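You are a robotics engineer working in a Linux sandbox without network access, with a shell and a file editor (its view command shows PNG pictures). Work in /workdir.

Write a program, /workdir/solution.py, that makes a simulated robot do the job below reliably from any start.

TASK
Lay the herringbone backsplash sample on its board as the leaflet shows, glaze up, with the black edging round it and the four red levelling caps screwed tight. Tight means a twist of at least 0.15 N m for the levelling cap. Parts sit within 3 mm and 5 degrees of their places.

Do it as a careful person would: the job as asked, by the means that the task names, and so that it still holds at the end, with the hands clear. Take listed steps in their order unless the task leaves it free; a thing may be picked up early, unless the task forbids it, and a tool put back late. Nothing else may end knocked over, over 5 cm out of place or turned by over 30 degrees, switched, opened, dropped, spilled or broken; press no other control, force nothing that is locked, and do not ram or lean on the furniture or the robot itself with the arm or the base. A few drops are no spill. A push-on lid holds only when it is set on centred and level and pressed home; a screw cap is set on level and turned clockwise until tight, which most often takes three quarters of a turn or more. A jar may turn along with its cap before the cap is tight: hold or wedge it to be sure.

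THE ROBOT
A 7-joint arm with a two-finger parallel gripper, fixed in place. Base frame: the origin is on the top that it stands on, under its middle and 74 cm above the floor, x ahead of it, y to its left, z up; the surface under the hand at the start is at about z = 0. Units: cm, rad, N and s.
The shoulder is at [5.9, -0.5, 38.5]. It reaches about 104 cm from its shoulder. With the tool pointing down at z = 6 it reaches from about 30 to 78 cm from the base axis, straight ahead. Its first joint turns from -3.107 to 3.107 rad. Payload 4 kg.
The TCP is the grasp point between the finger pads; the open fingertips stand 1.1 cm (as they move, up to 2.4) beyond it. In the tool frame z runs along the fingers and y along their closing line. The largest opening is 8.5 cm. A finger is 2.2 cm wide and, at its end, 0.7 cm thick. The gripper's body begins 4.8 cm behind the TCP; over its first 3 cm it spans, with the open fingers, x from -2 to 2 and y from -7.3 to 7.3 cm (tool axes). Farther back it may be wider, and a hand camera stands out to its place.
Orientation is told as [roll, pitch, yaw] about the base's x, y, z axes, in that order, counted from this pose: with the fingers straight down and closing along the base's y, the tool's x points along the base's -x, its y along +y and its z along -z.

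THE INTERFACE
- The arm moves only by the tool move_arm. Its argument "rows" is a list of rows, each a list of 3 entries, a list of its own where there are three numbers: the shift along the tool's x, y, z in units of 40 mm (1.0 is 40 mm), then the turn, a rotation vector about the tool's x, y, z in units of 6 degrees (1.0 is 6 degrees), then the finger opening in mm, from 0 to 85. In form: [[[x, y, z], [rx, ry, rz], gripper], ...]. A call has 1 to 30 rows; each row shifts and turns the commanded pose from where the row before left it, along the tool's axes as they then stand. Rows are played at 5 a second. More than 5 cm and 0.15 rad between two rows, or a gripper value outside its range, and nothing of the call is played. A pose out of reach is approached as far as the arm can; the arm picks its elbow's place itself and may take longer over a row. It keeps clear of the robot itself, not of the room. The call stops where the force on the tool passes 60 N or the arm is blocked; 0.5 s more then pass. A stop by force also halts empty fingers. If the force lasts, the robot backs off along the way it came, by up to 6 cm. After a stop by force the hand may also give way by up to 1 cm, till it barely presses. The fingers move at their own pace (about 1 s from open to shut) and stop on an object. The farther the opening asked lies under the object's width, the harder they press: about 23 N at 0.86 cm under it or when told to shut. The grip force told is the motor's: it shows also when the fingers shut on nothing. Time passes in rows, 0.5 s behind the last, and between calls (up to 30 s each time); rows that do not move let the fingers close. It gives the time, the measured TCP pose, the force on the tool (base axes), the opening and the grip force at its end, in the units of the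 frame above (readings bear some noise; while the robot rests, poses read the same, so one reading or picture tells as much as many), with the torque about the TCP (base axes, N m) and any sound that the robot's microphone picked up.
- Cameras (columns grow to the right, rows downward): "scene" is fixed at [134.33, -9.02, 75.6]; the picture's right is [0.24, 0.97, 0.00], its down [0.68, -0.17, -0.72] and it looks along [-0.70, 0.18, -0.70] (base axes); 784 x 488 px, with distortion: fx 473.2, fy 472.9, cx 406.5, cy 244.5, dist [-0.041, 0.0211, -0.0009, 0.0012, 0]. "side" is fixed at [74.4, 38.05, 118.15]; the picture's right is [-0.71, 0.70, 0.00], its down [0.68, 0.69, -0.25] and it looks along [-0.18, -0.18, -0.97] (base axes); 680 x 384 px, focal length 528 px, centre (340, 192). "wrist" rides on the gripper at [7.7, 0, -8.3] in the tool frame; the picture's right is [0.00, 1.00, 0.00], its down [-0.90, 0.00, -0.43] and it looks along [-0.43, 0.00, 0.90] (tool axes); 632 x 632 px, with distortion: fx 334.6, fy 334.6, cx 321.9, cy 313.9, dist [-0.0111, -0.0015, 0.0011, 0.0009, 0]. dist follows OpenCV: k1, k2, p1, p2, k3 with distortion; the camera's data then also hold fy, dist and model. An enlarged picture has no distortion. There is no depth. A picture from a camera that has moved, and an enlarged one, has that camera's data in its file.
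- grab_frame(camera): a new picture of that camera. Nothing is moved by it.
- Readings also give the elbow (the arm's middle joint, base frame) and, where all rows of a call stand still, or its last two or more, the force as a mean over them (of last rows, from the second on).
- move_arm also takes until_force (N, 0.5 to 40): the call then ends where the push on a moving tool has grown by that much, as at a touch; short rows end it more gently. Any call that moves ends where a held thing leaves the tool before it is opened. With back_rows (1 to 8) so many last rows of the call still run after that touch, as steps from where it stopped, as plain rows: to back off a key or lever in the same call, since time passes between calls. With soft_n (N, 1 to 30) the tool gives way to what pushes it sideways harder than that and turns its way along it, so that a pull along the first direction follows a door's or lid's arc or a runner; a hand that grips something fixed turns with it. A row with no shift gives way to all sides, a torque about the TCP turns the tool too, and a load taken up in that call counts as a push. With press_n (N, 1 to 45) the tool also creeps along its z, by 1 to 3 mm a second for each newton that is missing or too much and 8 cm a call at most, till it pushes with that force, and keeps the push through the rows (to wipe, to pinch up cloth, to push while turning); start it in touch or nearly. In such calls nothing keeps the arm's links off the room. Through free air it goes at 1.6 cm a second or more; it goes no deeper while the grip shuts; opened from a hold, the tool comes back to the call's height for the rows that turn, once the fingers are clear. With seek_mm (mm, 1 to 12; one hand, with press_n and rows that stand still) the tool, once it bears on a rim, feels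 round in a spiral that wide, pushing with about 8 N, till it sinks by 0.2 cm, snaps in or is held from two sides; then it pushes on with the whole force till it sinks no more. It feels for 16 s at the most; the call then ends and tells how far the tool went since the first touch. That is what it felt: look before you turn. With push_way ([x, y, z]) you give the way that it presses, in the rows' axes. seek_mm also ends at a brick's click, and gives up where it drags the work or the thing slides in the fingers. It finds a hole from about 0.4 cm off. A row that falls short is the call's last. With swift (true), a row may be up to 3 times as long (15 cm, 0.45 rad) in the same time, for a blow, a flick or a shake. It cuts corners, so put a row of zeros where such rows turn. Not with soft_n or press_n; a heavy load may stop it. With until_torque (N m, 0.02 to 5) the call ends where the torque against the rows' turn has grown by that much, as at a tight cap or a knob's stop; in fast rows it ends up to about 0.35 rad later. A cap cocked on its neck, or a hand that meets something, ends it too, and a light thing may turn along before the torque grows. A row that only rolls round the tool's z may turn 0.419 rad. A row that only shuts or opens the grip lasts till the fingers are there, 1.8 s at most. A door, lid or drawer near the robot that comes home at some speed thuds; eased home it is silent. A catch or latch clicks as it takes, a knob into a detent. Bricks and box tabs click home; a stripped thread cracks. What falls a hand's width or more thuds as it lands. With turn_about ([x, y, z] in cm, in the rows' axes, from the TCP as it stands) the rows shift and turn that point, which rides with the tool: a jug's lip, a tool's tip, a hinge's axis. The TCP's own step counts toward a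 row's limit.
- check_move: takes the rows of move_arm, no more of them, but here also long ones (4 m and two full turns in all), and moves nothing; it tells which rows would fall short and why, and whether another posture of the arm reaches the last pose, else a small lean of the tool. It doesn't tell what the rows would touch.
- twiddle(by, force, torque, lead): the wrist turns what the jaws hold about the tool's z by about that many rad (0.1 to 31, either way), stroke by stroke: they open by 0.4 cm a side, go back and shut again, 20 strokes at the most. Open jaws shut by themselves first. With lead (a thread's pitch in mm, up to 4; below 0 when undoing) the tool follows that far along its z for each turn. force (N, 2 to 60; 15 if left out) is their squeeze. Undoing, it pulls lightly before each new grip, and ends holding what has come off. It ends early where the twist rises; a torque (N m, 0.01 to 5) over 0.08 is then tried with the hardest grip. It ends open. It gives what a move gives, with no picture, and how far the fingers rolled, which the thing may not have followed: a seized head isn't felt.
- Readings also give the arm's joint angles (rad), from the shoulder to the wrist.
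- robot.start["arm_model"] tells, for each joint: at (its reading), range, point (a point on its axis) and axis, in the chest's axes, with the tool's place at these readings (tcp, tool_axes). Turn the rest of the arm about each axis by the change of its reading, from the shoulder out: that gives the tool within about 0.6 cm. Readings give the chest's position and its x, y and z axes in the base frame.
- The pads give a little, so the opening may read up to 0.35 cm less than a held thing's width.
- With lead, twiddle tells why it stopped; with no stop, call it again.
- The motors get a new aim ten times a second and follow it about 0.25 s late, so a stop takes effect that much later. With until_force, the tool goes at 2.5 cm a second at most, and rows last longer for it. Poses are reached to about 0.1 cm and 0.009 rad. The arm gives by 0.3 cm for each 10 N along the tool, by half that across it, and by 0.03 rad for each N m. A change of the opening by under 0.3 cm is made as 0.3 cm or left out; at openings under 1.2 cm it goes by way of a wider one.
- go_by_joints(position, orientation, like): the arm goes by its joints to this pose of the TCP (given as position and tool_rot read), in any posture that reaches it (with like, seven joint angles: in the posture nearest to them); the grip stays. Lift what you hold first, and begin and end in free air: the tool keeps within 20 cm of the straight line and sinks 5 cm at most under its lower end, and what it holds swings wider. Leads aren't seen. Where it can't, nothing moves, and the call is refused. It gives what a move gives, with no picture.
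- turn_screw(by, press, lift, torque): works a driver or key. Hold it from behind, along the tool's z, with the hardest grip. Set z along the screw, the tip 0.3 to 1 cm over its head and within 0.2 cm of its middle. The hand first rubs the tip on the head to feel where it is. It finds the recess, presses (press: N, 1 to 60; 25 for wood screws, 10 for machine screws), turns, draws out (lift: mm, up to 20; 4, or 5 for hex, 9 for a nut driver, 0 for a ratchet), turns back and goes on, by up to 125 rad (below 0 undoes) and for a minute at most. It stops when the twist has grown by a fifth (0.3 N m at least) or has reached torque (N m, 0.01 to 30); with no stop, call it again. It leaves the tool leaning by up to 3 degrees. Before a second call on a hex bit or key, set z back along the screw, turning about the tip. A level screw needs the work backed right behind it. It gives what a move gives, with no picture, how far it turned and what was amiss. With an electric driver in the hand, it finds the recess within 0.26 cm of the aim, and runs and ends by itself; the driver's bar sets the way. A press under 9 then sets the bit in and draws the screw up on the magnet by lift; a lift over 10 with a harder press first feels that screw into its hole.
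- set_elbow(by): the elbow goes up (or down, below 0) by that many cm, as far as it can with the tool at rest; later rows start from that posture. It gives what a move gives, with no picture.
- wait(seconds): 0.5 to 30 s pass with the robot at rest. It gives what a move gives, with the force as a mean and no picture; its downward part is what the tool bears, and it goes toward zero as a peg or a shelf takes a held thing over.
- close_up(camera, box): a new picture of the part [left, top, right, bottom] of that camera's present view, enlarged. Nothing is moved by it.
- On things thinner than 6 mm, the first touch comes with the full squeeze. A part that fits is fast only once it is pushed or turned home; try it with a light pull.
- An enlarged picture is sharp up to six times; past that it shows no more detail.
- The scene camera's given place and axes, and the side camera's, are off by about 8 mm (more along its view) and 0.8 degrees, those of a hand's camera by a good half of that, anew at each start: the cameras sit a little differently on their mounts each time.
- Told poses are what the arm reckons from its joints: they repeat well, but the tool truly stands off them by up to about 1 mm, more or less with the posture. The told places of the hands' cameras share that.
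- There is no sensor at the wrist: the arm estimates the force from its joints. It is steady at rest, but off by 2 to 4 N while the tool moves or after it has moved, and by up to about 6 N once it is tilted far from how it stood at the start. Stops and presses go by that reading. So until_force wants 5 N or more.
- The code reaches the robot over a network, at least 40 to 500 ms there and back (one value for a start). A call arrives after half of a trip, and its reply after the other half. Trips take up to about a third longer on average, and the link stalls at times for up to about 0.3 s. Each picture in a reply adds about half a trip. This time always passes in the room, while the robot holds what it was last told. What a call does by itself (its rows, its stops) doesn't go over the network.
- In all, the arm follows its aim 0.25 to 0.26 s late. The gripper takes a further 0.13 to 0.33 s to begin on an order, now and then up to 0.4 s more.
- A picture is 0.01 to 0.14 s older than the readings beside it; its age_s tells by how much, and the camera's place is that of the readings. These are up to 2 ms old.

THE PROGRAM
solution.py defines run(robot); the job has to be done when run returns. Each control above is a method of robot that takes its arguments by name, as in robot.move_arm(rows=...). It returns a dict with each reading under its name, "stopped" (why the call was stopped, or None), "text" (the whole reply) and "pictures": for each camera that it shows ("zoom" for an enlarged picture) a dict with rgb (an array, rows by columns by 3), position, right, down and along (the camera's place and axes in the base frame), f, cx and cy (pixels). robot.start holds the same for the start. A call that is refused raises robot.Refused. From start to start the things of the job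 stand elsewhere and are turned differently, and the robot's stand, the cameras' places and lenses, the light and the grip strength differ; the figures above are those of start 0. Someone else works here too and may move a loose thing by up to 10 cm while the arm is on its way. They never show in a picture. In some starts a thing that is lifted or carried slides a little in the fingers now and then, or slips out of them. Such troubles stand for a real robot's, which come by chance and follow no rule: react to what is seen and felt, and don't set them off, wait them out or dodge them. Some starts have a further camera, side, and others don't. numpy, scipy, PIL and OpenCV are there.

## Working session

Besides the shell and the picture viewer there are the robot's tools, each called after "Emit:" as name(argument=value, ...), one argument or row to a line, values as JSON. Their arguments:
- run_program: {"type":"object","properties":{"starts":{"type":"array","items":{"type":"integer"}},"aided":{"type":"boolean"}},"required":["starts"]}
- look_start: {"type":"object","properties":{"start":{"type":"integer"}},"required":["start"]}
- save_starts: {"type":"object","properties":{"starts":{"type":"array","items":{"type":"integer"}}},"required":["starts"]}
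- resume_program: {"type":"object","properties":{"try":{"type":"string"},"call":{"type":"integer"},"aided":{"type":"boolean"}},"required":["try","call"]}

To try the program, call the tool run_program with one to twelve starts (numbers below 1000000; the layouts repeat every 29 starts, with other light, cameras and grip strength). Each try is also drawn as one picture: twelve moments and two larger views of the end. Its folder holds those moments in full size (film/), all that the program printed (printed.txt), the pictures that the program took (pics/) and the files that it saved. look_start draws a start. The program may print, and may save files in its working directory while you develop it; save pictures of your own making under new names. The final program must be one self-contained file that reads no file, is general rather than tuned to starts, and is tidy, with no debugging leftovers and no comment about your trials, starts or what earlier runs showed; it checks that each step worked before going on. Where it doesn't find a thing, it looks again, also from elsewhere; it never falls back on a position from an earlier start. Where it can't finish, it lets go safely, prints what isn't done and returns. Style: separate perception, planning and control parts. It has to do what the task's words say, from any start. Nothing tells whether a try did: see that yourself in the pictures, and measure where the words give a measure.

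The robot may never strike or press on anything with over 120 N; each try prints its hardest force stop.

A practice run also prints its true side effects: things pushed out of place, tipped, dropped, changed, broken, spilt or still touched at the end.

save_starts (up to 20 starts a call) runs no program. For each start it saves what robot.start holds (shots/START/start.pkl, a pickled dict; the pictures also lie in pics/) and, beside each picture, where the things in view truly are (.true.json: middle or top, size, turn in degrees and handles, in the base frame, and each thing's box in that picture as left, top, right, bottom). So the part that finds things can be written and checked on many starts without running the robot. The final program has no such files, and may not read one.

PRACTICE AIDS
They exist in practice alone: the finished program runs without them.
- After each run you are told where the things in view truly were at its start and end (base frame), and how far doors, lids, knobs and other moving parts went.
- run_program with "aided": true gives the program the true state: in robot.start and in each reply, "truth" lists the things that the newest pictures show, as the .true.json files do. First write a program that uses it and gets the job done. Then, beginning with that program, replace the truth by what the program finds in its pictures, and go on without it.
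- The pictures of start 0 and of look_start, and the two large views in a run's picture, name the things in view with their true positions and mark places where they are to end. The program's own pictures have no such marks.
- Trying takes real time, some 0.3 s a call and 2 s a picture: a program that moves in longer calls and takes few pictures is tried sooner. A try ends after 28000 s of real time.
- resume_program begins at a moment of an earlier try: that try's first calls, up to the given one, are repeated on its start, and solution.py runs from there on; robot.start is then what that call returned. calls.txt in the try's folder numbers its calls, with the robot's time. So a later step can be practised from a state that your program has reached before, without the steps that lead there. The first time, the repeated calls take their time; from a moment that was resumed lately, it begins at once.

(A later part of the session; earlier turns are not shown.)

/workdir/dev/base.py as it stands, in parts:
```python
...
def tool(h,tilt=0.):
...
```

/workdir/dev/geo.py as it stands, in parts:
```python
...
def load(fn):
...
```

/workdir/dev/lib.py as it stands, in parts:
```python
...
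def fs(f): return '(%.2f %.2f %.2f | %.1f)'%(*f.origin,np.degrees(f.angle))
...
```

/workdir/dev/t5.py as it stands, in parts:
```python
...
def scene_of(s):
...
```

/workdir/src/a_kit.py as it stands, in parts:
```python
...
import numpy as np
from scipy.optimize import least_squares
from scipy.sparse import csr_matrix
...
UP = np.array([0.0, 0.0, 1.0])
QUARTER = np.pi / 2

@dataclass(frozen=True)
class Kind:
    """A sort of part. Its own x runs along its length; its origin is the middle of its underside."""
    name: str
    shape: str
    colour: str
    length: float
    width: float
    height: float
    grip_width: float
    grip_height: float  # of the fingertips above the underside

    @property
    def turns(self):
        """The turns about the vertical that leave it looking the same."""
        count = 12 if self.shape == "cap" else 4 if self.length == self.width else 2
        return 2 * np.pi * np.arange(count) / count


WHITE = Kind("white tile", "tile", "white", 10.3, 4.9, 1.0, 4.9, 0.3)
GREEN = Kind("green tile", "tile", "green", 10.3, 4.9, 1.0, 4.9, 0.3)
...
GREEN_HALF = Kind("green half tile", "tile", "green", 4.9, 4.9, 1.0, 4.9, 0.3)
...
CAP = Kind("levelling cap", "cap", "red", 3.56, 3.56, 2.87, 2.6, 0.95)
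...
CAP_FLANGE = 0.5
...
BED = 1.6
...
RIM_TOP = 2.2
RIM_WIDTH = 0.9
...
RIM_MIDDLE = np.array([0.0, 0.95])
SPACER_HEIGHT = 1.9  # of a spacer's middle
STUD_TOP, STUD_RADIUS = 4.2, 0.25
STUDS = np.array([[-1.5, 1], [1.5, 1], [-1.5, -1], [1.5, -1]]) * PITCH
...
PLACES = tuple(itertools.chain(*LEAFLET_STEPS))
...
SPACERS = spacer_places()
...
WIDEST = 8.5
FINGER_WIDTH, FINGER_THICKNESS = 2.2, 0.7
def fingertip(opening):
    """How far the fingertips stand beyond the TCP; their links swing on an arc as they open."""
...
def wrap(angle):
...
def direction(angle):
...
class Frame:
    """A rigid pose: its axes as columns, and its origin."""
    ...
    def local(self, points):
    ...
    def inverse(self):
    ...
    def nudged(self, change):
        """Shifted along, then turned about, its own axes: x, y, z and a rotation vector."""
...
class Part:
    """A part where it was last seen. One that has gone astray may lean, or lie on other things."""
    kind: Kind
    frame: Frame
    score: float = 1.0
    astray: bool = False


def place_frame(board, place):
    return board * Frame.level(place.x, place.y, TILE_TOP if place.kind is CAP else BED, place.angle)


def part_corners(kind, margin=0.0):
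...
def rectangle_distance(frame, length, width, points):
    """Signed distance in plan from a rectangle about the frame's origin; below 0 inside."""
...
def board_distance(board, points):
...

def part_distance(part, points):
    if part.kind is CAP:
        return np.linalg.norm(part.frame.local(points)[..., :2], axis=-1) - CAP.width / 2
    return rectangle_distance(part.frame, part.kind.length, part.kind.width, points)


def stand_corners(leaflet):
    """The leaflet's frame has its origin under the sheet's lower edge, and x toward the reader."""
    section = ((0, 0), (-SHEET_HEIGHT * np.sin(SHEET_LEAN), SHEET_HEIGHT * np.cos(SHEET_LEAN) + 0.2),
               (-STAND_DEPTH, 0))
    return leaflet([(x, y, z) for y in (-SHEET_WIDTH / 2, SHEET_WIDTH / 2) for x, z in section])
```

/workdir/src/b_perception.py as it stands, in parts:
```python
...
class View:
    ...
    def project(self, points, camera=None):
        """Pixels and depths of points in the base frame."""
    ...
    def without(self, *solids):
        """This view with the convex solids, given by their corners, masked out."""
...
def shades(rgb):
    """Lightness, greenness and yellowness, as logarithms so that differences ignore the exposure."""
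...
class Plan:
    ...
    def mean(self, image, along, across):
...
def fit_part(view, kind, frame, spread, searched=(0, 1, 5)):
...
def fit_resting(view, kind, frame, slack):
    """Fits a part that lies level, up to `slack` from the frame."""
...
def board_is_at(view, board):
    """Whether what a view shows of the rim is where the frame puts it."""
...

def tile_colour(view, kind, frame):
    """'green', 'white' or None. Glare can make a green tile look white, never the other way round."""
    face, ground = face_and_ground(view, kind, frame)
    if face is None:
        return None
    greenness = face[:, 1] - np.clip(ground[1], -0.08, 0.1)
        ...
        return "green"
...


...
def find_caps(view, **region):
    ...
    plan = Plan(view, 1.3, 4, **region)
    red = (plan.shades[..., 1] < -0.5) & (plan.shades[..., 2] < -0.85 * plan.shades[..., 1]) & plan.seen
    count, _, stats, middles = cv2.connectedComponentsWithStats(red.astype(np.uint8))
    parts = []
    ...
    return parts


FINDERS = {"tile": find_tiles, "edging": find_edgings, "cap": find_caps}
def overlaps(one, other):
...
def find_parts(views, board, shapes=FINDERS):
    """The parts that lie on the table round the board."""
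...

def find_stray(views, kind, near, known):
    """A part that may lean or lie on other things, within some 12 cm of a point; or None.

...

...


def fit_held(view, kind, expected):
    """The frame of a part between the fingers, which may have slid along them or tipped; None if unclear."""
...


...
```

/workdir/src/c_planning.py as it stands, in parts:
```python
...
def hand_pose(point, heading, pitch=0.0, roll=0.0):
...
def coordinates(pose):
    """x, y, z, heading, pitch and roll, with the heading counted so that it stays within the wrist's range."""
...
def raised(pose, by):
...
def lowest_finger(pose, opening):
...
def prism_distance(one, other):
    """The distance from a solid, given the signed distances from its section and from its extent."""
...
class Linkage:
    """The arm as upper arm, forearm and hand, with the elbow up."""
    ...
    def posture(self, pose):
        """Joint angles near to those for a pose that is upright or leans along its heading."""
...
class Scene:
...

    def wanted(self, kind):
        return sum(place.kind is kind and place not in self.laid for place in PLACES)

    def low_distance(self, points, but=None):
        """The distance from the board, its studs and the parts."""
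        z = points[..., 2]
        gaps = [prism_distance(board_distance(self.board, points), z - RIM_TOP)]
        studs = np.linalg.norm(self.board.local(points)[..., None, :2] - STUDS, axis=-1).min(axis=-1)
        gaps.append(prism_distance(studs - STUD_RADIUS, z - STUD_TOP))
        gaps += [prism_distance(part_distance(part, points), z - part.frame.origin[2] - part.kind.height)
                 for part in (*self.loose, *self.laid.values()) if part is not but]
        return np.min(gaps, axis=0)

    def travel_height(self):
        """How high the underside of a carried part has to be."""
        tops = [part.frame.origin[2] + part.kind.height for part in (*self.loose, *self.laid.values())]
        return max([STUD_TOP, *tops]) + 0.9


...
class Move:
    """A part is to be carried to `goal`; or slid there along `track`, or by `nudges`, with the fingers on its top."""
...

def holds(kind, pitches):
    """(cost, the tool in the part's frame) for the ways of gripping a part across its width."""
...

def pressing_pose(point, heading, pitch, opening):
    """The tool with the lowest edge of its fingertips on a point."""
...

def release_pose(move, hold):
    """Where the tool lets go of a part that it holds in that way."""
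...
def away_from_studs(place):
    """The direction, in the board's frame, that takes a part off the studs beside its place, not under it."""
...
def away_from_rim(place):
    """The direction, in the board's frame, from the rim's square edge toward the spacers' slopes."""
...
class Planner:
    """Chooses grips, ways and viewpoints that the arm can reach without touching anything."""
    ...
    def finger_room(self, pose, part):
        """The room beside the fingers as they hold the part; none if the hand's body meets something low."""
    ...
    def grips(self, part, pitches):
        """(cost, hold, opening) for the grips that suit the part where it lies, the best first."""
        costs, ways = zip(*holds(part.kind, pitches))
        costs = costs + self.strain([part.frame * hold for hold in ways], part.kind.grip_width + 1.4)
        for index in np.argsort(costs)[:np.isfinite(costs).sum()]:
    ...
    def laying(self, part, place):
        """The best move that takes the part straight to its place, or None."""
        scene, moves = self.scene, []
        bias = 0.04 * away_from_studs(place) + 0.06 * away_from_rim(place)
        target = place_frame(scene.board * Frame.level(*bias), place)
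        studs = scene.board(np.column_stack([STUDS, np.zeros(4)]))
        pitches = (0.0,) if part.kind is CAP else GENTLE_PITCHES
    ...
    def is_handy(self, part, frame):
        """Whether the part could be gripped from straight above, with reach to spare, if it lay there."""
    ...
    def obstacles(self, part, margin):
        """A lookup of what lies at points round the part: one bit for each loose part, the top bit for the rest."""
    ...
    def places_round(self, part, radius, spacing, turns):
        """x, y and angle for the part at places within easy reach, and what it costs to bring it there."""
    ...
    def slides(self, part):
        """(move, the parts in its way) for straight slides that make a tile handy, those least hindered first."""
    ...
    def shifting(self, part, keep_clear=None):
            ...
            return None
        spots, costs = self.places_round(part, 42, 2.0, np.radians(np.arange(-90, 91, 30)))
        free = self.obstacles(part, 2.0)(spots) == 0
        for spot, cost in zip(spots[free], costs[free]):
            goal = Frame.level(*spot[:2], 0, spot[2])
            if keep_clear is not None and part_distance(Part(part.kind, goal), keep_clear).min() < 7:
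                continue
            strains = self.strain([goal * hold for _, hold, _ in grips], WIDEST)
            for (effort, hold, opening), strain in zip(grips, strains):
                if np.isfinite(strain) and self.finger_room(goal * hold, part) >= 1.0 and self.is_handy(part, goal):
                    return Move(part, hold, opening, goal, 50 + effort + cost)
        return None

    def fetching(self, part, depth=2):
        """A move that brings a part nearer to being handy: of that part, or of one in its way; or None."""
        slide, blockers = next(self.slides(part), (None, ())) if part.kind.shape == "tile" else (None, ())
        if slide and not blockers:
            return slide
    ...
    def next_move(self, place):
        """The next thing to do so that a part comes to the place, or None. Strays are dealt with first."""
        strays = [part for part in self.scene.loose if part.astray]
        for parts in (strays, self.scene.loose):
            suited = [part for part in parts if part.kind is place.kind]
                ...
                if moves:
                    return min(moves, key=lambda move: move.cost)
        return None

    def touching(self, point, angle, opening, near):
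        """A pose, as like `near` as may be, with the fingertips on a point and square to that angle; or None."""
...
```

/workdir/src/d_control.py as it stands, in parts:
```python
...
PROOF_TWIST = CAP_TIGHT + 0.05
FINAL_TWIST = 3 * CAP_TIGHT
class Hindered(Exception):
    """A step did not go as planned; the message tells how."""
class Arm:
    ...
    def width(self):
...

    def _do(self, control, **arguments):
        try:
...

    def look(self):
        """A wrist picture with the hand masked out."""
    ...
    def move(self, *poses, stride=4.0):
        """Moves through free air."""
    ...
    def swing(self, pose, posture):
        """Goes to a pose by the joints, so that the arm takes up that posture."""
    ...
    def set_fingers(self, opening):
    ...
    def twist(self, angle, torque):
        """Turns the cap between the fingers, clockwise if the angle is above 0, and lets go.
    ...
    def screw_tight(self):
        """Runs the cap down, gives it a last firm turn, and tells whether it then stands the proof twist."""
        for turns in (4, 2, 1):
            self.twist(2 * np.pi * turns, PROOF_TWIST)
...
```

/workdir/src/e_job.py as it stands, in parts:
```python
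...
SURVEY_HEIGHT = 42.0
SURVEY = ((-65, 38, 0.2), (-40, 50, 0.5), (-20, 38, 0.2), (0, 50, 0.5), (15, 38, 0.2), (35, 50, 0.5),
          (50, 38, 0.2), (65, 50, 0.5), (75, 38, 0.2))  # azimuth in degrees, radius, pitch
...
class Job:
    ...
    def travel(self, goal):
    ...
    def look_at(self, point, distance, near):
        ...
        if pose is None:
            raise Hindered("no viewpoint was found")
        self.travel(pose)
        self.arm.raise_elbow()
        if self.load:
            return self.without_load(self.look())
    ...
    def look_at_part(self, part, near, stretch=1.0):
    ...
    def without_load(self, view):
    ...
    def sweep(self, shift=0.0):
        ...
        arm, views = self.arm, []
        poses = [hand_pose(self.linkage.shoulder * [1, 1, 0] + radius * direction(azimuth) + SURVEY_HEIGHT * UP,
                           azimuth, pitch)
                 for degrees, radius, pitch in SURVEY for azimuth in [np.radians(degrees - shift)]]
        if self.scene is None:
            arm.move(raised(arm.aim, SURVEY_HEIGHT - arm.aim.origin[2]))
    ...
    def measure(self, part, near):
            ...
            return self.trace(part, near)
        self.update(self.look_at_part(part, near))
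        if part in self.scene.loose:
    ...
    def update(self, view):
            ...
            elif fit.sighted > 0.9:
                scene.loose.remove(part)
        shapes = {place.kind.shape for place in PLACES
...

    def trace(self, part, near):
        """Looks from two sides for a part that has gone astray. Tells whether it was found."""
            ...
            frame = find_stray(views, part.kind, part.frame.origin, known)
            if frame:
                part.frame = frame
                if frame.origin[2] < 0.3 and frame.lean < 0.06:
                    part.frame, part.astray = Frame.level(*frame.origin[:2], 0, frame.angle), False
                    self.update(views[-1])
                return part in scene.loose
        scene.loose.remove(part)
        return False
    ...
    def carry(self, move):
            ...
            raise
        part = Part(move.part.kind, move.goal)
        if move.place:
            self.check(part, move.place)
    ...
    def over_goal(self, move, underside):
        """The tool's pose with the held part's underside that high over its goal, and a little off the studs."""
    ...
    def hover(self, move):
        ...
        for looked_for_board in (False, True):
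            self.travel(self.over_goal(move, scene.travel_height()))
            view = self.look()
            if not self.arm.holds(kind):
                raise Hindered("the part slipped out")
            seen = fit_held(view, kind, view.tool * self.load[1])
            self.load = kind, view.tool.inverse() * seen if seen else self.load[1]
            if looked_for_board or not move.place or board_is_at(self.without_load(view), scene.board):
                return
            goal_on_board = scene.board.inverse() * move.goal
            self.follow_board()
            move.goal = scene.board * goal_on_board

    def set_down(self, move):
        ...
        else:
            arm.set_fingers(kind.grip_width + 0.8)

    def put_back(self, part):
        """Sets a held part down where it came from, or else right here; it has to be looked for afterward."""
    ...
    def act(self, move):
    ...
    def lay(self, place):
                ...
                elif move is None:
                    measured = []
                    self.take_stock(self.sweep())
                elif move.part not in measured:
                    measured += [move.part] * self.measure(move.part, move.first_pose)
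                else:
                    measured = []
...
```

```bash
cd /workdir; rm dev/extra.py
python3 - <<'EOF'
def sub(s,a,b,new):
    i=s.index(a); j=s.index(b,i) if b else len(s); return s[:i]+new+s[j:]
def rep(s,a,b):
    assert a in s,a; return s.replace(a,b)
p='src/a_kit.py'; s=open(p).read()
s=sub(s,'    """A part where it was last seen.','def place_frame','''    """A part where it was last seen."""
    kind: Kind
    frame: Frame
    score: float = 1.0  # how sure the sighting is; 0 once a view has not shown it there
    astray: bool = False  # it fell or missed its place, so it may lean or lie on other things
    failures: int = 0  # of attempts to move it


''')
s=rep(s,'from scipy.optimize import least_squares','from scipy.optimize import least_squares, minimize')
s=rep(s,'''SPACER_HEIGHT = 1.9  # of a spacer's middle
''','''SPACER_HEIGHT = 1.9  # of a spacer's middle; its top is level with the rim's
SPACER_RADIUS = 0.9
''')
s=rep(s,'''def stand_corners(''','''def cap_solids():
    """Points round a cap's flange, and round its body."""
    ring = np.array([direction(angle) for angle in np.linspace(0, 2 * np.pi, 20, endpoint=False)])
    return [np.vstack([ring * diameter / 2 + UP * z for z in heights])
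            for diameter, heights in ((CAP.width, (0, CAP_FLANGE)), (CAP.grip_width, (CAP_FLANGE, CAP.height)))]


def stand_corners(''')
s=sub(s,'def part_distance(','def cap_solids','''def part_distance(part, points):
    if part.kind is CAP:
        return np.linalg.norm((points - part.frame(UP * CAP.height / 2))[..., :2], axis=-1) - CAP.width / 2
    return rectangle_distance(part.frame, part.kind.length, part.kind.width, points)


''')
open(p,'w').write(s)

p='src/b_perception.py'; s=open(p).read()
s=rep(s,'''    red = (plan.shades[..., 1] < -0.5) & (plan.shades[..., 2] < -0.85 * plan.shades[..., 1]) & plan.seen
''','''    red = is_red(plan.shades) & plan.seen
''')
s=rep(s,'''def tile_colour(''','''def is_red(shade):
    return (shade[..., 1] < -0.5) & (shade[..., 2] < -0.85 * shade[..., 1])


def tile_colour(''')
s=sub(s,'def find_stray(','def fit_held','''def fit_in_space(views, kind, frame):
    """Fits all six freedoms of a tile or an edging in each view, then finds the pose that suits them all."""
    tilt, corners, drawn = min(0.15, 1.5 / kind.length), part_corners(kind)[1::2], []
    roll = 0.15 if kind.shape == "tile" else 0.0
    for view in views:
        frame = fit_part(view, kind, frame, (0.4, 0.4, 0.8, roll, tilt, 0.03), (0, 1, 2)).frame
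        drawn.append(view.project(frame(corners))[0])

    def misses(change):
        pixels = [view.project(frame.nudged(change)(corners))[0] for view in views]
        return np.append(np.subtract(pixels, drawn), change[3] / (roll + 1e-3))

    return frame.nudged(least_squares(misses, np.zeros(6), loss="soft_l1").x)


def find_stray(views, kind, near, known):
    """The frame of a part that may lean or lie on other things, within some 12 cm of a point; or None.

    The finder is run on planes at several heights and leans, and what it finds is tried in all views.
    """
    if kind is CAP:
        return find_stray_cap(views, near, known)
    leans = [np.zeros(3)] + [0.22 * direction(way) for way in np.arange(6) * np.pi / 3 if kind.shape == "tile"]
    best, least = None, 0.5
    for view, height, lean in itertools.product(views, (0.0, 1.1, 2.3), leans):
        plane, seen_from_plane = Frame.level(*near[:2], height).nudged([0, 0, 0, *lean]), copy.copy(view)
        seen_from_plane.camera = plane.inverse() * view.camera
        for part in FINDERS[kind.shape](seen_from_plane, centre=(0, 0), radius=13 + kind.length / 2):
            if part.kind.length != kind.length:
                continue
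            frame = fit_in_space([view, *views], kind, plane * part.frame)
            if frame(part_corners(kind))[:, 2].min() < -0.6 or any(is_same(Part(kind, frame), p) for p in known):
                continue
            colours = [tile_colour(other, kind, frame) for other in views]
            if kind.shape == "tile" and ("green" in colours) != (kind.colour == "green"):
                continue
            score = np.mean([fit_resting(other, kind, frame, 0.1).support for other in views])
            score -= 0.01 * np.linalg.norm((frame.origin - near)[:2])
            if score > least:
                best, least = frame, score
    return best


def is_same(one, other):
    turn = np.abs(wrap(one.frame.angle - other.frame.angle + one.kind.turns)).min()
    shift = np.abs(one.frame.origin - other.frame.origin)
    return one.kind.length == other.kind.length and turn < 0.1 and max(shift) < 0.7


def find_stray_cap(views, near, known):
    """A cap in any attitude, by matching its silhouette with the red in the views. Its frame's y is level."""
    solids, patches = cap_solids(), []
    for view in views:
        view = view.without(*(part.frame(solid * 1.1) for part in known if part.kind is CAP for solid in solids))
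        count, labels, stats, middles = cv2.connectedComponentsWithStats(
            (is_red(shades(view.rgb)) & (view.open > 0)).astype(np.uint8))
        pixel, depth = view.project(near)
        scale = view.focal[0] / depth
        gaps = [np.linalg.norm(middles[i] - pixel) / scale if i and 3 < stats[i, cv2.CC_STAT_AREA] / scale ** 2 < 22
                else np.inf for i in range(count)]
        if min(gaps) > 16:
            return None
        middle = middles[np.argmin(gaps)]
        corner = np.maximum(middle - 4 * scale, 0).astype(int)
        crop = np.s_[corner[1]:corner[1] + int(8 * scale), corner[0]:corner[0] + int(8 * scale)]
        patches.append((view, middle, corner, labels[crop] == np.argmin(gaps), view.open[crop] > 0))

    def frame_of(values):
        x, y, z, way, lean = values
        return Frame.level(x, y, z, way).nudged([0, 0, 0, 0, lean, 0]).nudged([0, 0, -1.3, 0, 0, 0])

    def mismatch(values):
        total = 0.0
        for view, _, corner, red, seen in patches:
            drawn = np.zeros(red.shape, np.uint8)
            for solid in solids:
                pixels = np.clip(view.project(frame_of(values)(solid))[0] - corner, -999, 999) * 16
                cv2.fillConvexPoly(drawn, cv2.convexHull(pixels.astype(np.int32)), 1, shift=4)
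            total += ((drawn != red) & seen).sum() / red.sum() / len(patches)
        return total

    centre = least_squares(lambda point: np.ravel([view.project(point)[0] - middle for view, middle, *_ in patches]),
                           near).x
    starts = [np.array([*centre, way, lean]) for way in np.arange(12) * np.pi / 6 for lean in (0.05, 0.6, 1.75, 3.0)]
    steps = np.vstack([np.zeros(5), np.diag([0.25, 0.25, 0.4, 0.4, 0.2])])
    best = min((minimize(mismatch, start, method="Nelder-Mead", options={"initial_simplex": start + steps, "maxfev": 300})
                for start in sorted(starts, key=mismatch)[:6]), key=lambda result: result.fun)
    x, y, z, way, lean = best.x
    return frame_of((x, y, z, way + np.pi * (wrap(lean) < 0), abs(wrap(lean)))) if best.fun < 0.3 else None


''')
open(p,'w').write(s)

p='src/c_planning.py'; s=open(p).read()
s=sub(s,'    def low_distance(self','    def travel_height','''    def low_distance(self, points, but=None):
        """The distance from the board with its rim, spacers and studs, and from the parts."""
        z, outside = points[..., 2], board_distance(self.board, points)
        gaps = [prism_distance(outside, z - BED), prism_distance(np.maximum(outside, -outside - RIM_WIDTH), z - RIM_TOP)]
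        for middles, radius, top in ((STUDS, STUD_RADIUS, STUD_TOP), (SPACERS[:, :2], SPACER_RADIUS, RIM_TOP)):
            nearest = np.linalg.norm(self.board.local(points)[..., None, :2] - middles, axis=-1).min(axis=-1)
            gaps.append(prism_distance(nearest - radius, z - top))
        gaps += [prism_distance(part_distance(part, points), z - top_of(part))
                 for part in (*self.loose, *self.laid.values()) if part is not but]
        return np.min(gaps, axis=0)

''')
s=rep(s,'''        tops = [part.frame.origin[2] + part.kind.height for part in (*self.loose, *self.laid.values())]
        return max([STUD_TOP, *tops]) + 0.9
''','''        return max([STUD_TOP, *map(top_of, (*self.loose, *self.laid.values()))]) + 0.9
''')
s=rep(s,'''@dataclass
class Scene:''','''def top_of(part):
    return part.frame(part_corners(part.kind))[:, 2].max()


@dataclass
class Scene:''')
s=rep(s,'''    def wanted(self, kind):
        return sum(place.kind is kind and place not in self.laid for place in PLACES)
''','''    def wanted(self, kind):
        return sum(place.kind is kind and place not in self.laid for place in PLACES)

    def lacking(self):
        """The shapes of which fewer parts are known for sure than are wanted."""
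        sure = [part.kind for part in self.loose if part.score and not part.failures]
        return sorted({place.kind.shape for place in PLACES if sure.count(place.kind) < self.wanted(place.kind)})
''')
s=sub(s,'def holds(kind','def pressing_pose','''def holds(kind, pitches, astray=False):
    """(cost, the tool in the part's frame) for the ways of gripping a part across its width.

    A part that has gone astray may have to be taken farther from its middle, or with a smaller bite.
    """
    offsets = (0,) if kind is CAP else (0, -0.7, 0.7) if kind.length == kind.width else (0, -1, 1, -2.1, 2.1)
    if astray and kind is not CAP:
        offsets += (-0.3 * kind.length, 0.3 * kind.length)
    leans = [(pitch, 0.0) for pitch in pitches]
    if kind.shape == "edging":
        leans += [(0.0, roll) for roll in (-0.08, 0.08, -0.16, 0.16)]
    lifts = (0, 0.2, 0.4) if astray else (0,)
    for turn, offset, (pitch, roll), lift in itertools.product(kind.turns, offsets, leans, lifts):
        pose = hand_pose(direction(turn) * (offset + np.sin(pitch) * FINGER_WIDTH / 2), turn, pitch, roll)
        pose = pose.nudged([0, 0, -fingertip(kind.grip_width), 0, 0, 0])
        height = kind.grip_height - min(abs(pitch), 0.1) * 1.2 + lift
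        yield 1.5 * abs(offset) + 40 * abs(pitch) + 60 * abs(roll) + 20 * lift, raised(
            pose, height - lowest_finger(pose, kind.grip_width))


def righting_holds(lean):
    """(cost, hold) for gripping a cap's body from the side of its top, when its axis leans toward its x."""
    for slant, (heading, sign) in itertools.product((0.0, 0.2, 0.4, 0.6, 0.8), ((np.pi, -1), (0.0, 1))):
        across = np.clip(lean - slant, 0, QUARTER)  # between the fingers and the cap's axis
        tip = np.array([0.5 * np.sin(across), 0, 0.8 + np.sin(across) * FINGER_WIDTH / 2])
        if sign * slant < 0.65:
            yield 5 * abs(slant - 0.6), hand_pose(tip, heading, sign * across).nudged(
                [0, 0, -fingertip(CAP.grip_width), 0, 0, 0])


''')
s=rep(s,'''        costs, ways = zip(*holds(part.kind, pitches))
        costs = costs + self.strain(''','''        toppled = part.kind is CAP and part.frame.lean > 0
        costs, ways = zip(*(righting_holds(part.frame.lean) if toppled else holds(part.kind, pitches, part.astray)))
        costs = costs + 5 * part.failures * np.random.default_rng(part.failures).random(len(costs))
        costs += self.strain(''')
s=rep(s,'''        scene, moves = self.scene, []
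        bias = 0.04 * away_from_studs(place) + 0.06 * away_from_rim(place)''','''        scene, moves = self.scene, []
        if part.kind is CAP and part.frame.lean > 0:
            return None
        bias = 0.04 * away_from_studs(place) + 0.1 * away_from_rim(place)''')
s=sub(s,'        spots, costs = self.places_round(part, 42','    def fetching','''        spots, costs = self.places_round(part, 42, 2.0, np.radians(np.arange(-90, 91, 30)))
        free = self.obstacles(part, 2.0)(spots) == 0
        leans = [landing_lean(part, hold) for _, hold, _ in grips]
        for spot, cost in zip(spots[free], costs[free]):
            level = Frame.level(*spot[:2], 0, spot[2])
            if keep_clear is not None and part_distance(Part(part.kind, level), keep_clear).min() < 7:
                continue
            strains = self.strain([level * lean * hold for lean, (_, hold, _) in zip(leans, grips)], WIDEST)
            for lean, (effort, hold, opening), strain in zip(leans, grips, strains):
                if strain < 25 and self.finger_room(level * lean * hold, part) >= 1.0 and self.is_handy(part, level):
                    return Move(part, hold, opening, level * lean, 50 + effort + cost)
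        return None

''')
s=rep(s,'''def release_pose(''','''def landing_lean(part, hold):
    """How a shifted part is set down: level, or for a cap held from the side so that it falls onto its flange."""
    lean = min(max(np.arccos(-hold.axes[2, 2]) - 0.6, 0), 0.55) if part.kind is CAP and part.frame.lean > 0 else 0
    return Frame.level(0, 0, np.sin(lean) * CAP.width / 2).nudged([0, 0, 0, 0, lean, 0])


def release_pose(''')
s=rep(s,'''        slide, blockers = next(self.slides(part), (None, ())) if part.kind.shape == "tile" else (None, ())
''','''        slidable = part.kind.shape == "tile" and not part.astray
        slide, blockers = next(self.slides(part), (None, ())) if slidable else (None, ())
''')
s=rep(s,'''        strays = [part for part in self.scene.loose if part.astray]
        for parts in (strays, self.scene.loose):''','''        movable = [part for part in self.scene.loose if part.failures < 4]
        strays = [part for part in movable if part.astray]
        for parts in (strays, movable):''')
s=rep(s,'''                    return min(moves, key=lambda move: move.cost)
        return None

    def touching''','''                    return min(moves, key=lambda move: move.cost + 15 * (move.part.failures + (not move.part.score)))
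        return None

    def touching''')
open(p,'w').write(s)

p='src/d_control.py'; s=open(p).read()
s=sub(s,'        for turns in (4, 2, 1):',None,'''        for _ in range(5):
            if self.twist(4 * np.pi, PROOF_TWIST) is not None:
                self.twist(0.8, FINAL_TWIST)
                turned = self.twist(1.0, PROOF_TWIST)
                if turned is not None and turned < 0.5:
                    return True
        return False
''')
s=rep(s,'''    def _do(self''','''    @property
    def wrist_is_flipped(self):
        """Whether the wrist is straight or bent the other way round, as a steep grip can leave it."""
        angles = self.reading["joint angles"]
        return angles[5] < 0.1 or abs(angles[4]) > 1.6

    def _do(self''')
open(p,'w').write(s)

p='src/e_job.py'; s=open(p).read()
s=rep(s,'''    def look(self):''','''    def high_pose(self, azimuth, radius, pitch):
        """A pose above all things, with the hand leaning outward."""
        point = self.linkage.shoulder * [1, 1, 0] + radius * direction(azimuth) + SURVEY_HEIGHT * UP
        return hand_pose(point, azimuth, pitch)

    def unflip_wrist(self):
        x, y, _, heading, pitch, _ = coordinates(self.arm.aim)
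        azimuth = np.arctan2(y, x)
        pose = self.high_pose(np.clip(azimuth, -1.2, 1.2), 50, 0.5)
        self.travel(hand_pose(pose.origin, heading - azimuth + np.clip(azimuth, -1.2, 1.2), min(pitch, 0.5)))
        self.arm.swing(pose, self.linkage.posture(pose))

    def look(self):''')
s=rep(s,'''            raise Hindered("no viewpoint was found")
''','''            raise Hindered("no viewpoint was found")
        if self.arm.wrist_is_flipped and not self.load:
            self.unflip_wrist()
''')
s=sub(s,'        poses = [hand_pose(self.linkage.shoulder','        if self.scene is None:','''        poses = [self.high_pose(np.radians(degrees - shift), radius, pitch) for degrees, radius, pitch in SURVEY]
''')
s=sub(s,'        self.update(self.look_at_part(part, near))','    def trace(','''        part.score, (_, _, _, heading, pitch, _) = 0.0, coordinates(near)
        for stretch, turn in ((1.0, 0), (1.2, 1.0), (1.8, -0.5)):
            self.update(self.look_at_part(part, hand_pose(near.origin, heading + turn, pitch), stretch))
            if part.score or part not in self.scene.loose:
                return part in self.scene.loose
        self.scene.loose.remove(part)
        return False

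    def update(self, view):
        """Brings the parts on the table in line with a view."""
        scene = self.scene
        for part in [part for part in scene.loose if not part.astray]:
            fit = fit_resting(view, part.kind, part.frame, 1.0)
            fit = fit_resting(view, part.kind, fit.frame, 0.2)
            if fit.sighted > 0.75 and fit.support > 0.55:
                part.frame, part.score = fit.frame, fit.support
                if part.kind.colour == "white" and tile_colour(view, part.kind, part.frame) == "green":
                    part.kind = GREEN if part.kind is WHITE else GREEN_HALF
            elif fit.sighted > 0.9:
                part.score = 0.0
        for part in find_parts([view], scene.board, scene.lacking()):
            there = [known for known in scene.loose if overlaps(part, known)]
            if not any(known.score for known in there):
                scene.loose = [known for known in scene.loose if known not in there] + [part]

''')
s=sub(s,'''            if frame:
                part.frame = frame''','        scene.loose.remove(part)','''            if frame:
                part.frame = settled(part.kind, frame)
                if part.frame.origin[2] == 0:
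                    part.astray = False
                    self.update(views[-1])
                return part in scene.loose
''')
s=sub(s,'''            self.travel(self.over_goal(move, scene.travel_height()))''','''            goal_on_board''','''            self.travel(self.over_goal(move, scene.travel_height()))
            if not self.arm.holds(kind):
                raise Hindered("the part slipped out")
            if not move.place:
                return
            view = self.look()
            seen = fit_held(view, kind, view.tool * self.load[1])
            self.load = kind, view.tool.inverse() * seen if seen else self.load[1]
            if looked_for_board or board_is_at(self.without_load(view), scene.board):
                return
''')
s=rep(s,'''        part = Part(move.part.kind, move.goal)
''','''        part = Part(move.part.kind, move.goal, astray=move.part.astray and not move.place)
''')
s=rep(s,'''            arm.set_fingers(kind.grip_width + 0.8)

    def put_back''','''            arm.set_fingers(kind.grip_width + (1.4 if kind is CAP else 0.8))

    def put_back''')
s=rep(s,'''                    measured = []
                    self.act(move)
''','''                    measured = []
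                    move.part.failures += 1
                    self.act(move)
                    move.part.failures = 0
''')
open(p,'w').write(s)
p='src/b_perception.py'; s=open(p).read()
s=rep(s,'''def is_same(''','''def settled(kind, frame):
    """A stray's frame without the lean and the height above the table that are too small to be real."""
    if frame.lean > (0.2 if kind is CAP else 0.35 / kind.length):
        return frame
    x, y, z = frame(UP * kind.height / 2) - UP * kind.height / 2
    return Frame.level(x, y, z if z > 0.5 else 0.0, frame.angle)


def is_same(''')
open(p,'w').write(s)
EOF
python3 dev/build.py; cd dev; cat > t13.py <<'EOF'
from t5 import *
st,sc=scene_of(0); pl=Planner(Linkage(st),sc)
cap=[p for p in sc.loose if p.kind is CAP][0]; print(fs(cap.frame))
for way in np.arange(0,6.28,.8):
  for lean in (1.78,0.4):
    cap.frame=Frame.level(48,42,1.5,way).nudged([0,0,0,0,lean,0]).nudged([0,0,-1.3,0,0,0]); cap.astray=True
    t=time.time(); m=pl.next_move(PLACES[-1])
    if m and m.part is cap: print('%.1f %.1f'%(way,lean),coordinates(m.first_pose).round(2),'low %.2f'%lowest_finger(m.first_pose,2.6),coordinates(m.goal*m.hold).round(2),'lean %.2f low %.2f'%(m.goal.lean,lowest_finger(m.goal*m.hold,2.6)),'%.1fs'%(time.time()-t))
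    else: print(way,lean,None)
EOF
python3 t13.py; python3 t5.py 10 24
```

```text
2153 lines
(23.06 11.33 -0.00 | 0.0)
0.0 1.78 None
0.0 0.4 None
0.8 1.78 None
0.8 0.4 None
1.6 1.78 None
1.6 0.4 None
2.4000000000000004 1.78 None
2.4000000000000004 0.4 None
3.2 1.78 None
3.2 0.4 None
4.0 1.78 None
4.0 0.4 None
4.800000000000001 1.78 None
4.800000000000001 0.4 None
5.6000000000000005 1.78 None
5.6000000000000005 0.4 None
10 .p M(white tile 0.55)~ .~ . M(white tile 0.82)~ .~ M(green tile -0.00)~ S22 . . .~ . . . S12 . . . . . . . . . 10s
24 . . . S11 . M(white tile 0.25) . . . . . . .~ . . . . . . . M(levelling cap -0.25) . 6s
```

```bash
cd /workdir && ls && wc -l src/*
```

```text
dev
pics
runs
shots
solution.py
src
start0
   225 src/a_kit.py
   701 src/b_perception.py
   561 src/c_planning.py
   159 src/d_control.py
   429 src/e_job.py
  2075 total
```

```bash
cd /workdir && cat src/a_kit.py
```

```text
"""Lays the herringbone backsplash sample: twelve tiles, three edgings and four levelling caps.

Lengths are in cm, angles in rad, forces in N. The parts of this file, in order: the kit, perception,
planning, control, and the job that ties them together.
"""
import copy
import itertools
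from dataclasses import dataclass, field, replace

import cv2
import numpy as np
from scipy.optimize import least_squares, minimize
from scipy.sparse import csr_matrix
from scipy.sparse.csgraph import dijkstra
from scipy.spatial import cKDTree
from scipy.spatial.transform import Rotation

# ======================================================================================================
# The kit, the leaflet's steps and the hand's measures
# ======================================================================================================

UP = np.array([0.0, 0.0, 1.0])
QUARTER = np.pi / 2


@dataclass(frozen=True)
class Kind:
    """A sort of part. Its own x runs along its length; its origin is the middle of its underside."""
    name: str
    shape: str
    colour: str
    length: float
    width: float
    height: float
    grip_width: float
    grip_height: float  # of the fingertips above the underside

    @property
    def turns(self):
        """The turns about the vertical that leave it looking the same."""
        count = 12 if self.shape == "cap" else 4 if self.length == self.width else 2
        return 2 * np.pi * np.arange(count) / count


WHITE = Kind("white tile", "tile", "white", 10.3, 4.9, 1.0, 4.9, 0.3)
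GREEN = Kind("green tile", "tile", "green", 10.3, 4.9, 1.0, 4.9, 0.3)
WHITE_HALF = Kind("white half tile", "tile", "white", 4.9, 4.9, 1.0, 4.9, 0.3)
GREEN_HALF = Kind("green half tile", "tile", "green", 4.9, 4.9, 1.0, 4.9, 0.3)
LONG_EDGING = Kind("long edging", "edging", "black", 30.3, 1.4, 1.5, 1.4, 0.35)
SHORT_EDGING = Kind("short edging", "edging", "black", 21.5, 1.4, 1.5, 1.4, 0.35)
CAP = Kind("levelling cap", "cap", "red", 3.56, 3.56, 2.87, 2.6, 0.95)
TILES = (WHITE, GREEN, WHITE_HALF, GREEN_HALF)

EDGING_SHOULDER = 1.15  # where its flat sides end and its round top begins
CAP_FLANGE = 0.5
CAP_LEAD_MM = 1.5
CAP_TIGHT = 0.15  # N m

# The board's frame has its origin in the middle of the tiled field, and y toward the long edging.
PITCH = 5.4
BED = 1.6
TILE_TOP = BED + 1.0
RIM_TOP = 2.2
RIM_WIDTH = 0.9
RIM_INSIDE = np.array([15.21, 11.56])  # half sizes
RIM_MIDDLE = np.array([0.0, 0.95])
SPACER_HEIGHT = 1.9  # of a spacer's middle; its top is level with the rim's
SPACER_RADIUS = 0.9
STUD_TOP, STUD_RADIUS = 4.2, 0.25
STUDS = np.array([[-1.5, 1], [1.5, 1], [-1.5, -1], [1.5, -1]]) * PITCH


@dataclass(frozen=True)
class Place:
    """Where a part belongs, in the board's frame."""
    kind: Kind
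    x: float
    y: float
    angle: float = 0.0

    def __str__(self):
        return f"{self.kind.name} at ({self.x:.1f}, {self.y:.1f}) on the board"


def cell(kind, column, row):
    """A tile's place; columns count from the left, rows from the long edging. White tiles lie across."""
    return Place(kind, (column - 2) * PITCH, (1.5 - row) * PITCH, QUARTER if kind is WHITE else 0.0)


LEAFLET_STEPS = (
    (cell(WHITE, 0, 1.5), cell(WHITE, 3, 2.5), cell(WHITE_HALF, 2, 3)),
    (cell(WHITE, 1, 0.5), cell(WHITE, 4, 1.5), cell(WHITE_HALF, 2, 0)),
    (cell(GREEN, 0.5, 3), cell(GREEN, 1.5, 2), cell(GREEN_HALF, 4, 3)),
    (cell(GREEN, 2.5, 1), cell(GREEN, 3.5, 0), cell(GREEN_HALF, 0, 0)),
    (Place(LONG_EDGING, 0, 11.75), Place(SHORT_EDGING, -14.45, 0.22, QUARTER),
     Place(SHORT_EDGING, 14.45, 0.22, QUARTER)),
    tuple(Place(CAP, x, y) for x, y in STUDS),
)
PLACES = tuple(itertools.chain(*LEAFLET_STEPS))


def spacer_places():
    """A spacer sits on each cell edge that no tile spans, save along the side without edging."""
    spanned = [(p.x, p.y) for p in PLACES if p.kind in (WHITE, GREEN)]
    edges = [((c - 2.5) * PITCH, (1.5 - r) * PITCH) for r in range(4) for c in range(6)]
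    edges += [((c - 2) * PITCH, (2 - r) * PITCH) for r in range(4) for c in range(5)]
    return np.array([(*e, SPACER_HEIGHT) for e in edges if not any(np.allclose(e, s) for s in spanned)])


SPACERS = spacer_places()

# The leaflet is an A3 sheet that leans back on a stand. Its print, from the middle of its lower edge:
# middle across and up, width, height, darkness.
SHEET_WIDTH, SHEET_HEIGHT, SHEET_LEAN, STAND_DEPTH = 42.0, 29.7, np.radians(30), 19.0
SHEET_PRINT = ((-0.3, 28.3, 38.5, 1.5, 0.5), (-15.1, 21.3, 7.4, 5.2, 0.65), (-5.1, 21.4, 7.4, 5.2, 0.2),
               (5.1, 21.4, 7.4, 5.2, 0.2), (15.1, 21.4, 7.4, 5.2, 0.35), (-15.1, 12.6, 7.4, 5.2, 0.4),
               (-5.1, 12.6, 7.4, 5.2, 0.45), (5.1, 12.6, 7.4, 5.2, 0.45), (-10.1, 4.6, 9.2, 6.4, 0.75),
               (10.1, 4.5, 9.0, 6.9, 0.75))

WIDEST = 8.5
FINGER_WIDTH, FINGER_THICKNESS = 2.2, 0.7


def fingertip(opening):
    """How far the fingertips stand beyond the TCP; their links swing on an arc as they open."""
    return np.sqrt(5.715 ** 2 - (opening / 2 - 0.55) ** 2) - 3.295


def wrap(angle):
    return (angle + np.pi) % (2 * np.pi) - np.pi


def direction(angle):
    return np.array([np.cos(angle), np.sin(angle), 0.0])


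def box_corners(xs, ys, zs):
    return np.array(list(itertools.product(xs, ys, zs)), float)


@dataclass(frozen=True, eq=False)
class Frame:
    """A rigid pose: its axes as columns, and its origin."""
    axes: np.ndarray
    origin: np.ndarray

    @staticmethod
    def level(x, y, z=0.0, angle=0.0):
        c, s = np.cos(angle), np.sin(angle)
        return Frame(np.array([[c, -s, 0], [s, c, 0], [0, 0, 1.0]]), np.array([x, y, z], float))

    @property
    def angle(self):
        return float(np.arctan2(-self.axes[0, 1], self.axes[1, 1]))

    @property
    def lean(self):
        return float(np.arccos(np.clip(self.axes[2, 2], -1, 1)))

    def __call__(self, points):
        return np.asarray(points, float) @ self.axes.T + self.origin

    def __mul__(self, other):
        return Frame(self.axes @ other.axes, self(other.origin))

    def local(self, points):
        return (np.asarray(points, float) - self.origin) @ self.axes

    def inverse(self):
        return Frame(self.axes.T, -self.origin @ self.axes)

    def nudged(self, change):
        """Shifted along, then turned about, its own axes: x, y, z and a rotation vector."""
        return self * Frame(Rotation.from_rotvec(change[3:]).as_matrix(), np.array(change[:3], float))


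@dataclass(eq=False)
class Part:
    """A part where it was last seen."""
    kind: Kind
    frame: Frame
    score: float = 1.0  # how sure the sighting is; 0 once a view has not shown it there
    astray: bool = False  # it fell or missed its place, so it may lean or lie on other things
    failures: int = 0  # of attempts to move it


def place_frame(board, place):
    return board * Frame.level(place.x, place.y, TILE_TOP if place.kind is CAP else BED, place.angle)


def part_corners(kind, margin=0.0):
    x, y = kind.length / 2 + margin, kind.width / 2 + margin
    return box_corners((-x, x), (-y, y), (0, kind.height))


def rectangle_distance(frame, length, width, points):
    """Signed distance in plan from a rectangle about the frame's origin; below 0 inside."""
    excess = np.abs(frame.local(points)[..., :2]) - (length / 2, width / 2)
    return np.linalg.norm(np.maximum(excess, 0), axis=-1) + np.minimum(excess.max(axis=-1), 0)


def board_distance(board, points):
    return rectangle_distance(board * Frame.level(*RIM_MIDDLE), *2 * (RIM_INSIDE + RIM_WIDTH), points)


def part_distance(part, points):
    if part.kind is CAP:
        return np.linalg.norm((points - part.frame(UP * CAP.height / 2))[..., :2], axis=-1) - CAP.width / 2
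    return rectangle_distance(part.frame, part.kind.length, part.kind.width, points)


def cap_solids():
    """Points round a cap's flange, and round its body."""
    ring = np.array([direction(angle) for angle in np.linspace(0, 2 * np.pi, 20, endpoint=False)])
    return [np.vstack([ring * diameter / 2 + UP * z for z in heights])
            for diameter, heights in ((CAP.width, (0, CAP_FLANGE)), (CAP.grip_width, (CAP_FLANGE, CAP.height)))]


def stand_corners(leaflet):
    """The leaflet's frame has its origin under the sheet's lower edge, and x toward the reader."""
    section = ((0, 0), (-SHEET_HEIGHT * np.sin(SHEET_LEAN), SHEET_HEIGHT * np.cos(SHEET_LEAN) + 0.2),
               (-STAND_DEPTH, 0))
    return leaflet([(x, y, z) for y in (-SHEET_WIDTH / 2, SHEET_WIDTH / 2) for x, z in section])
```

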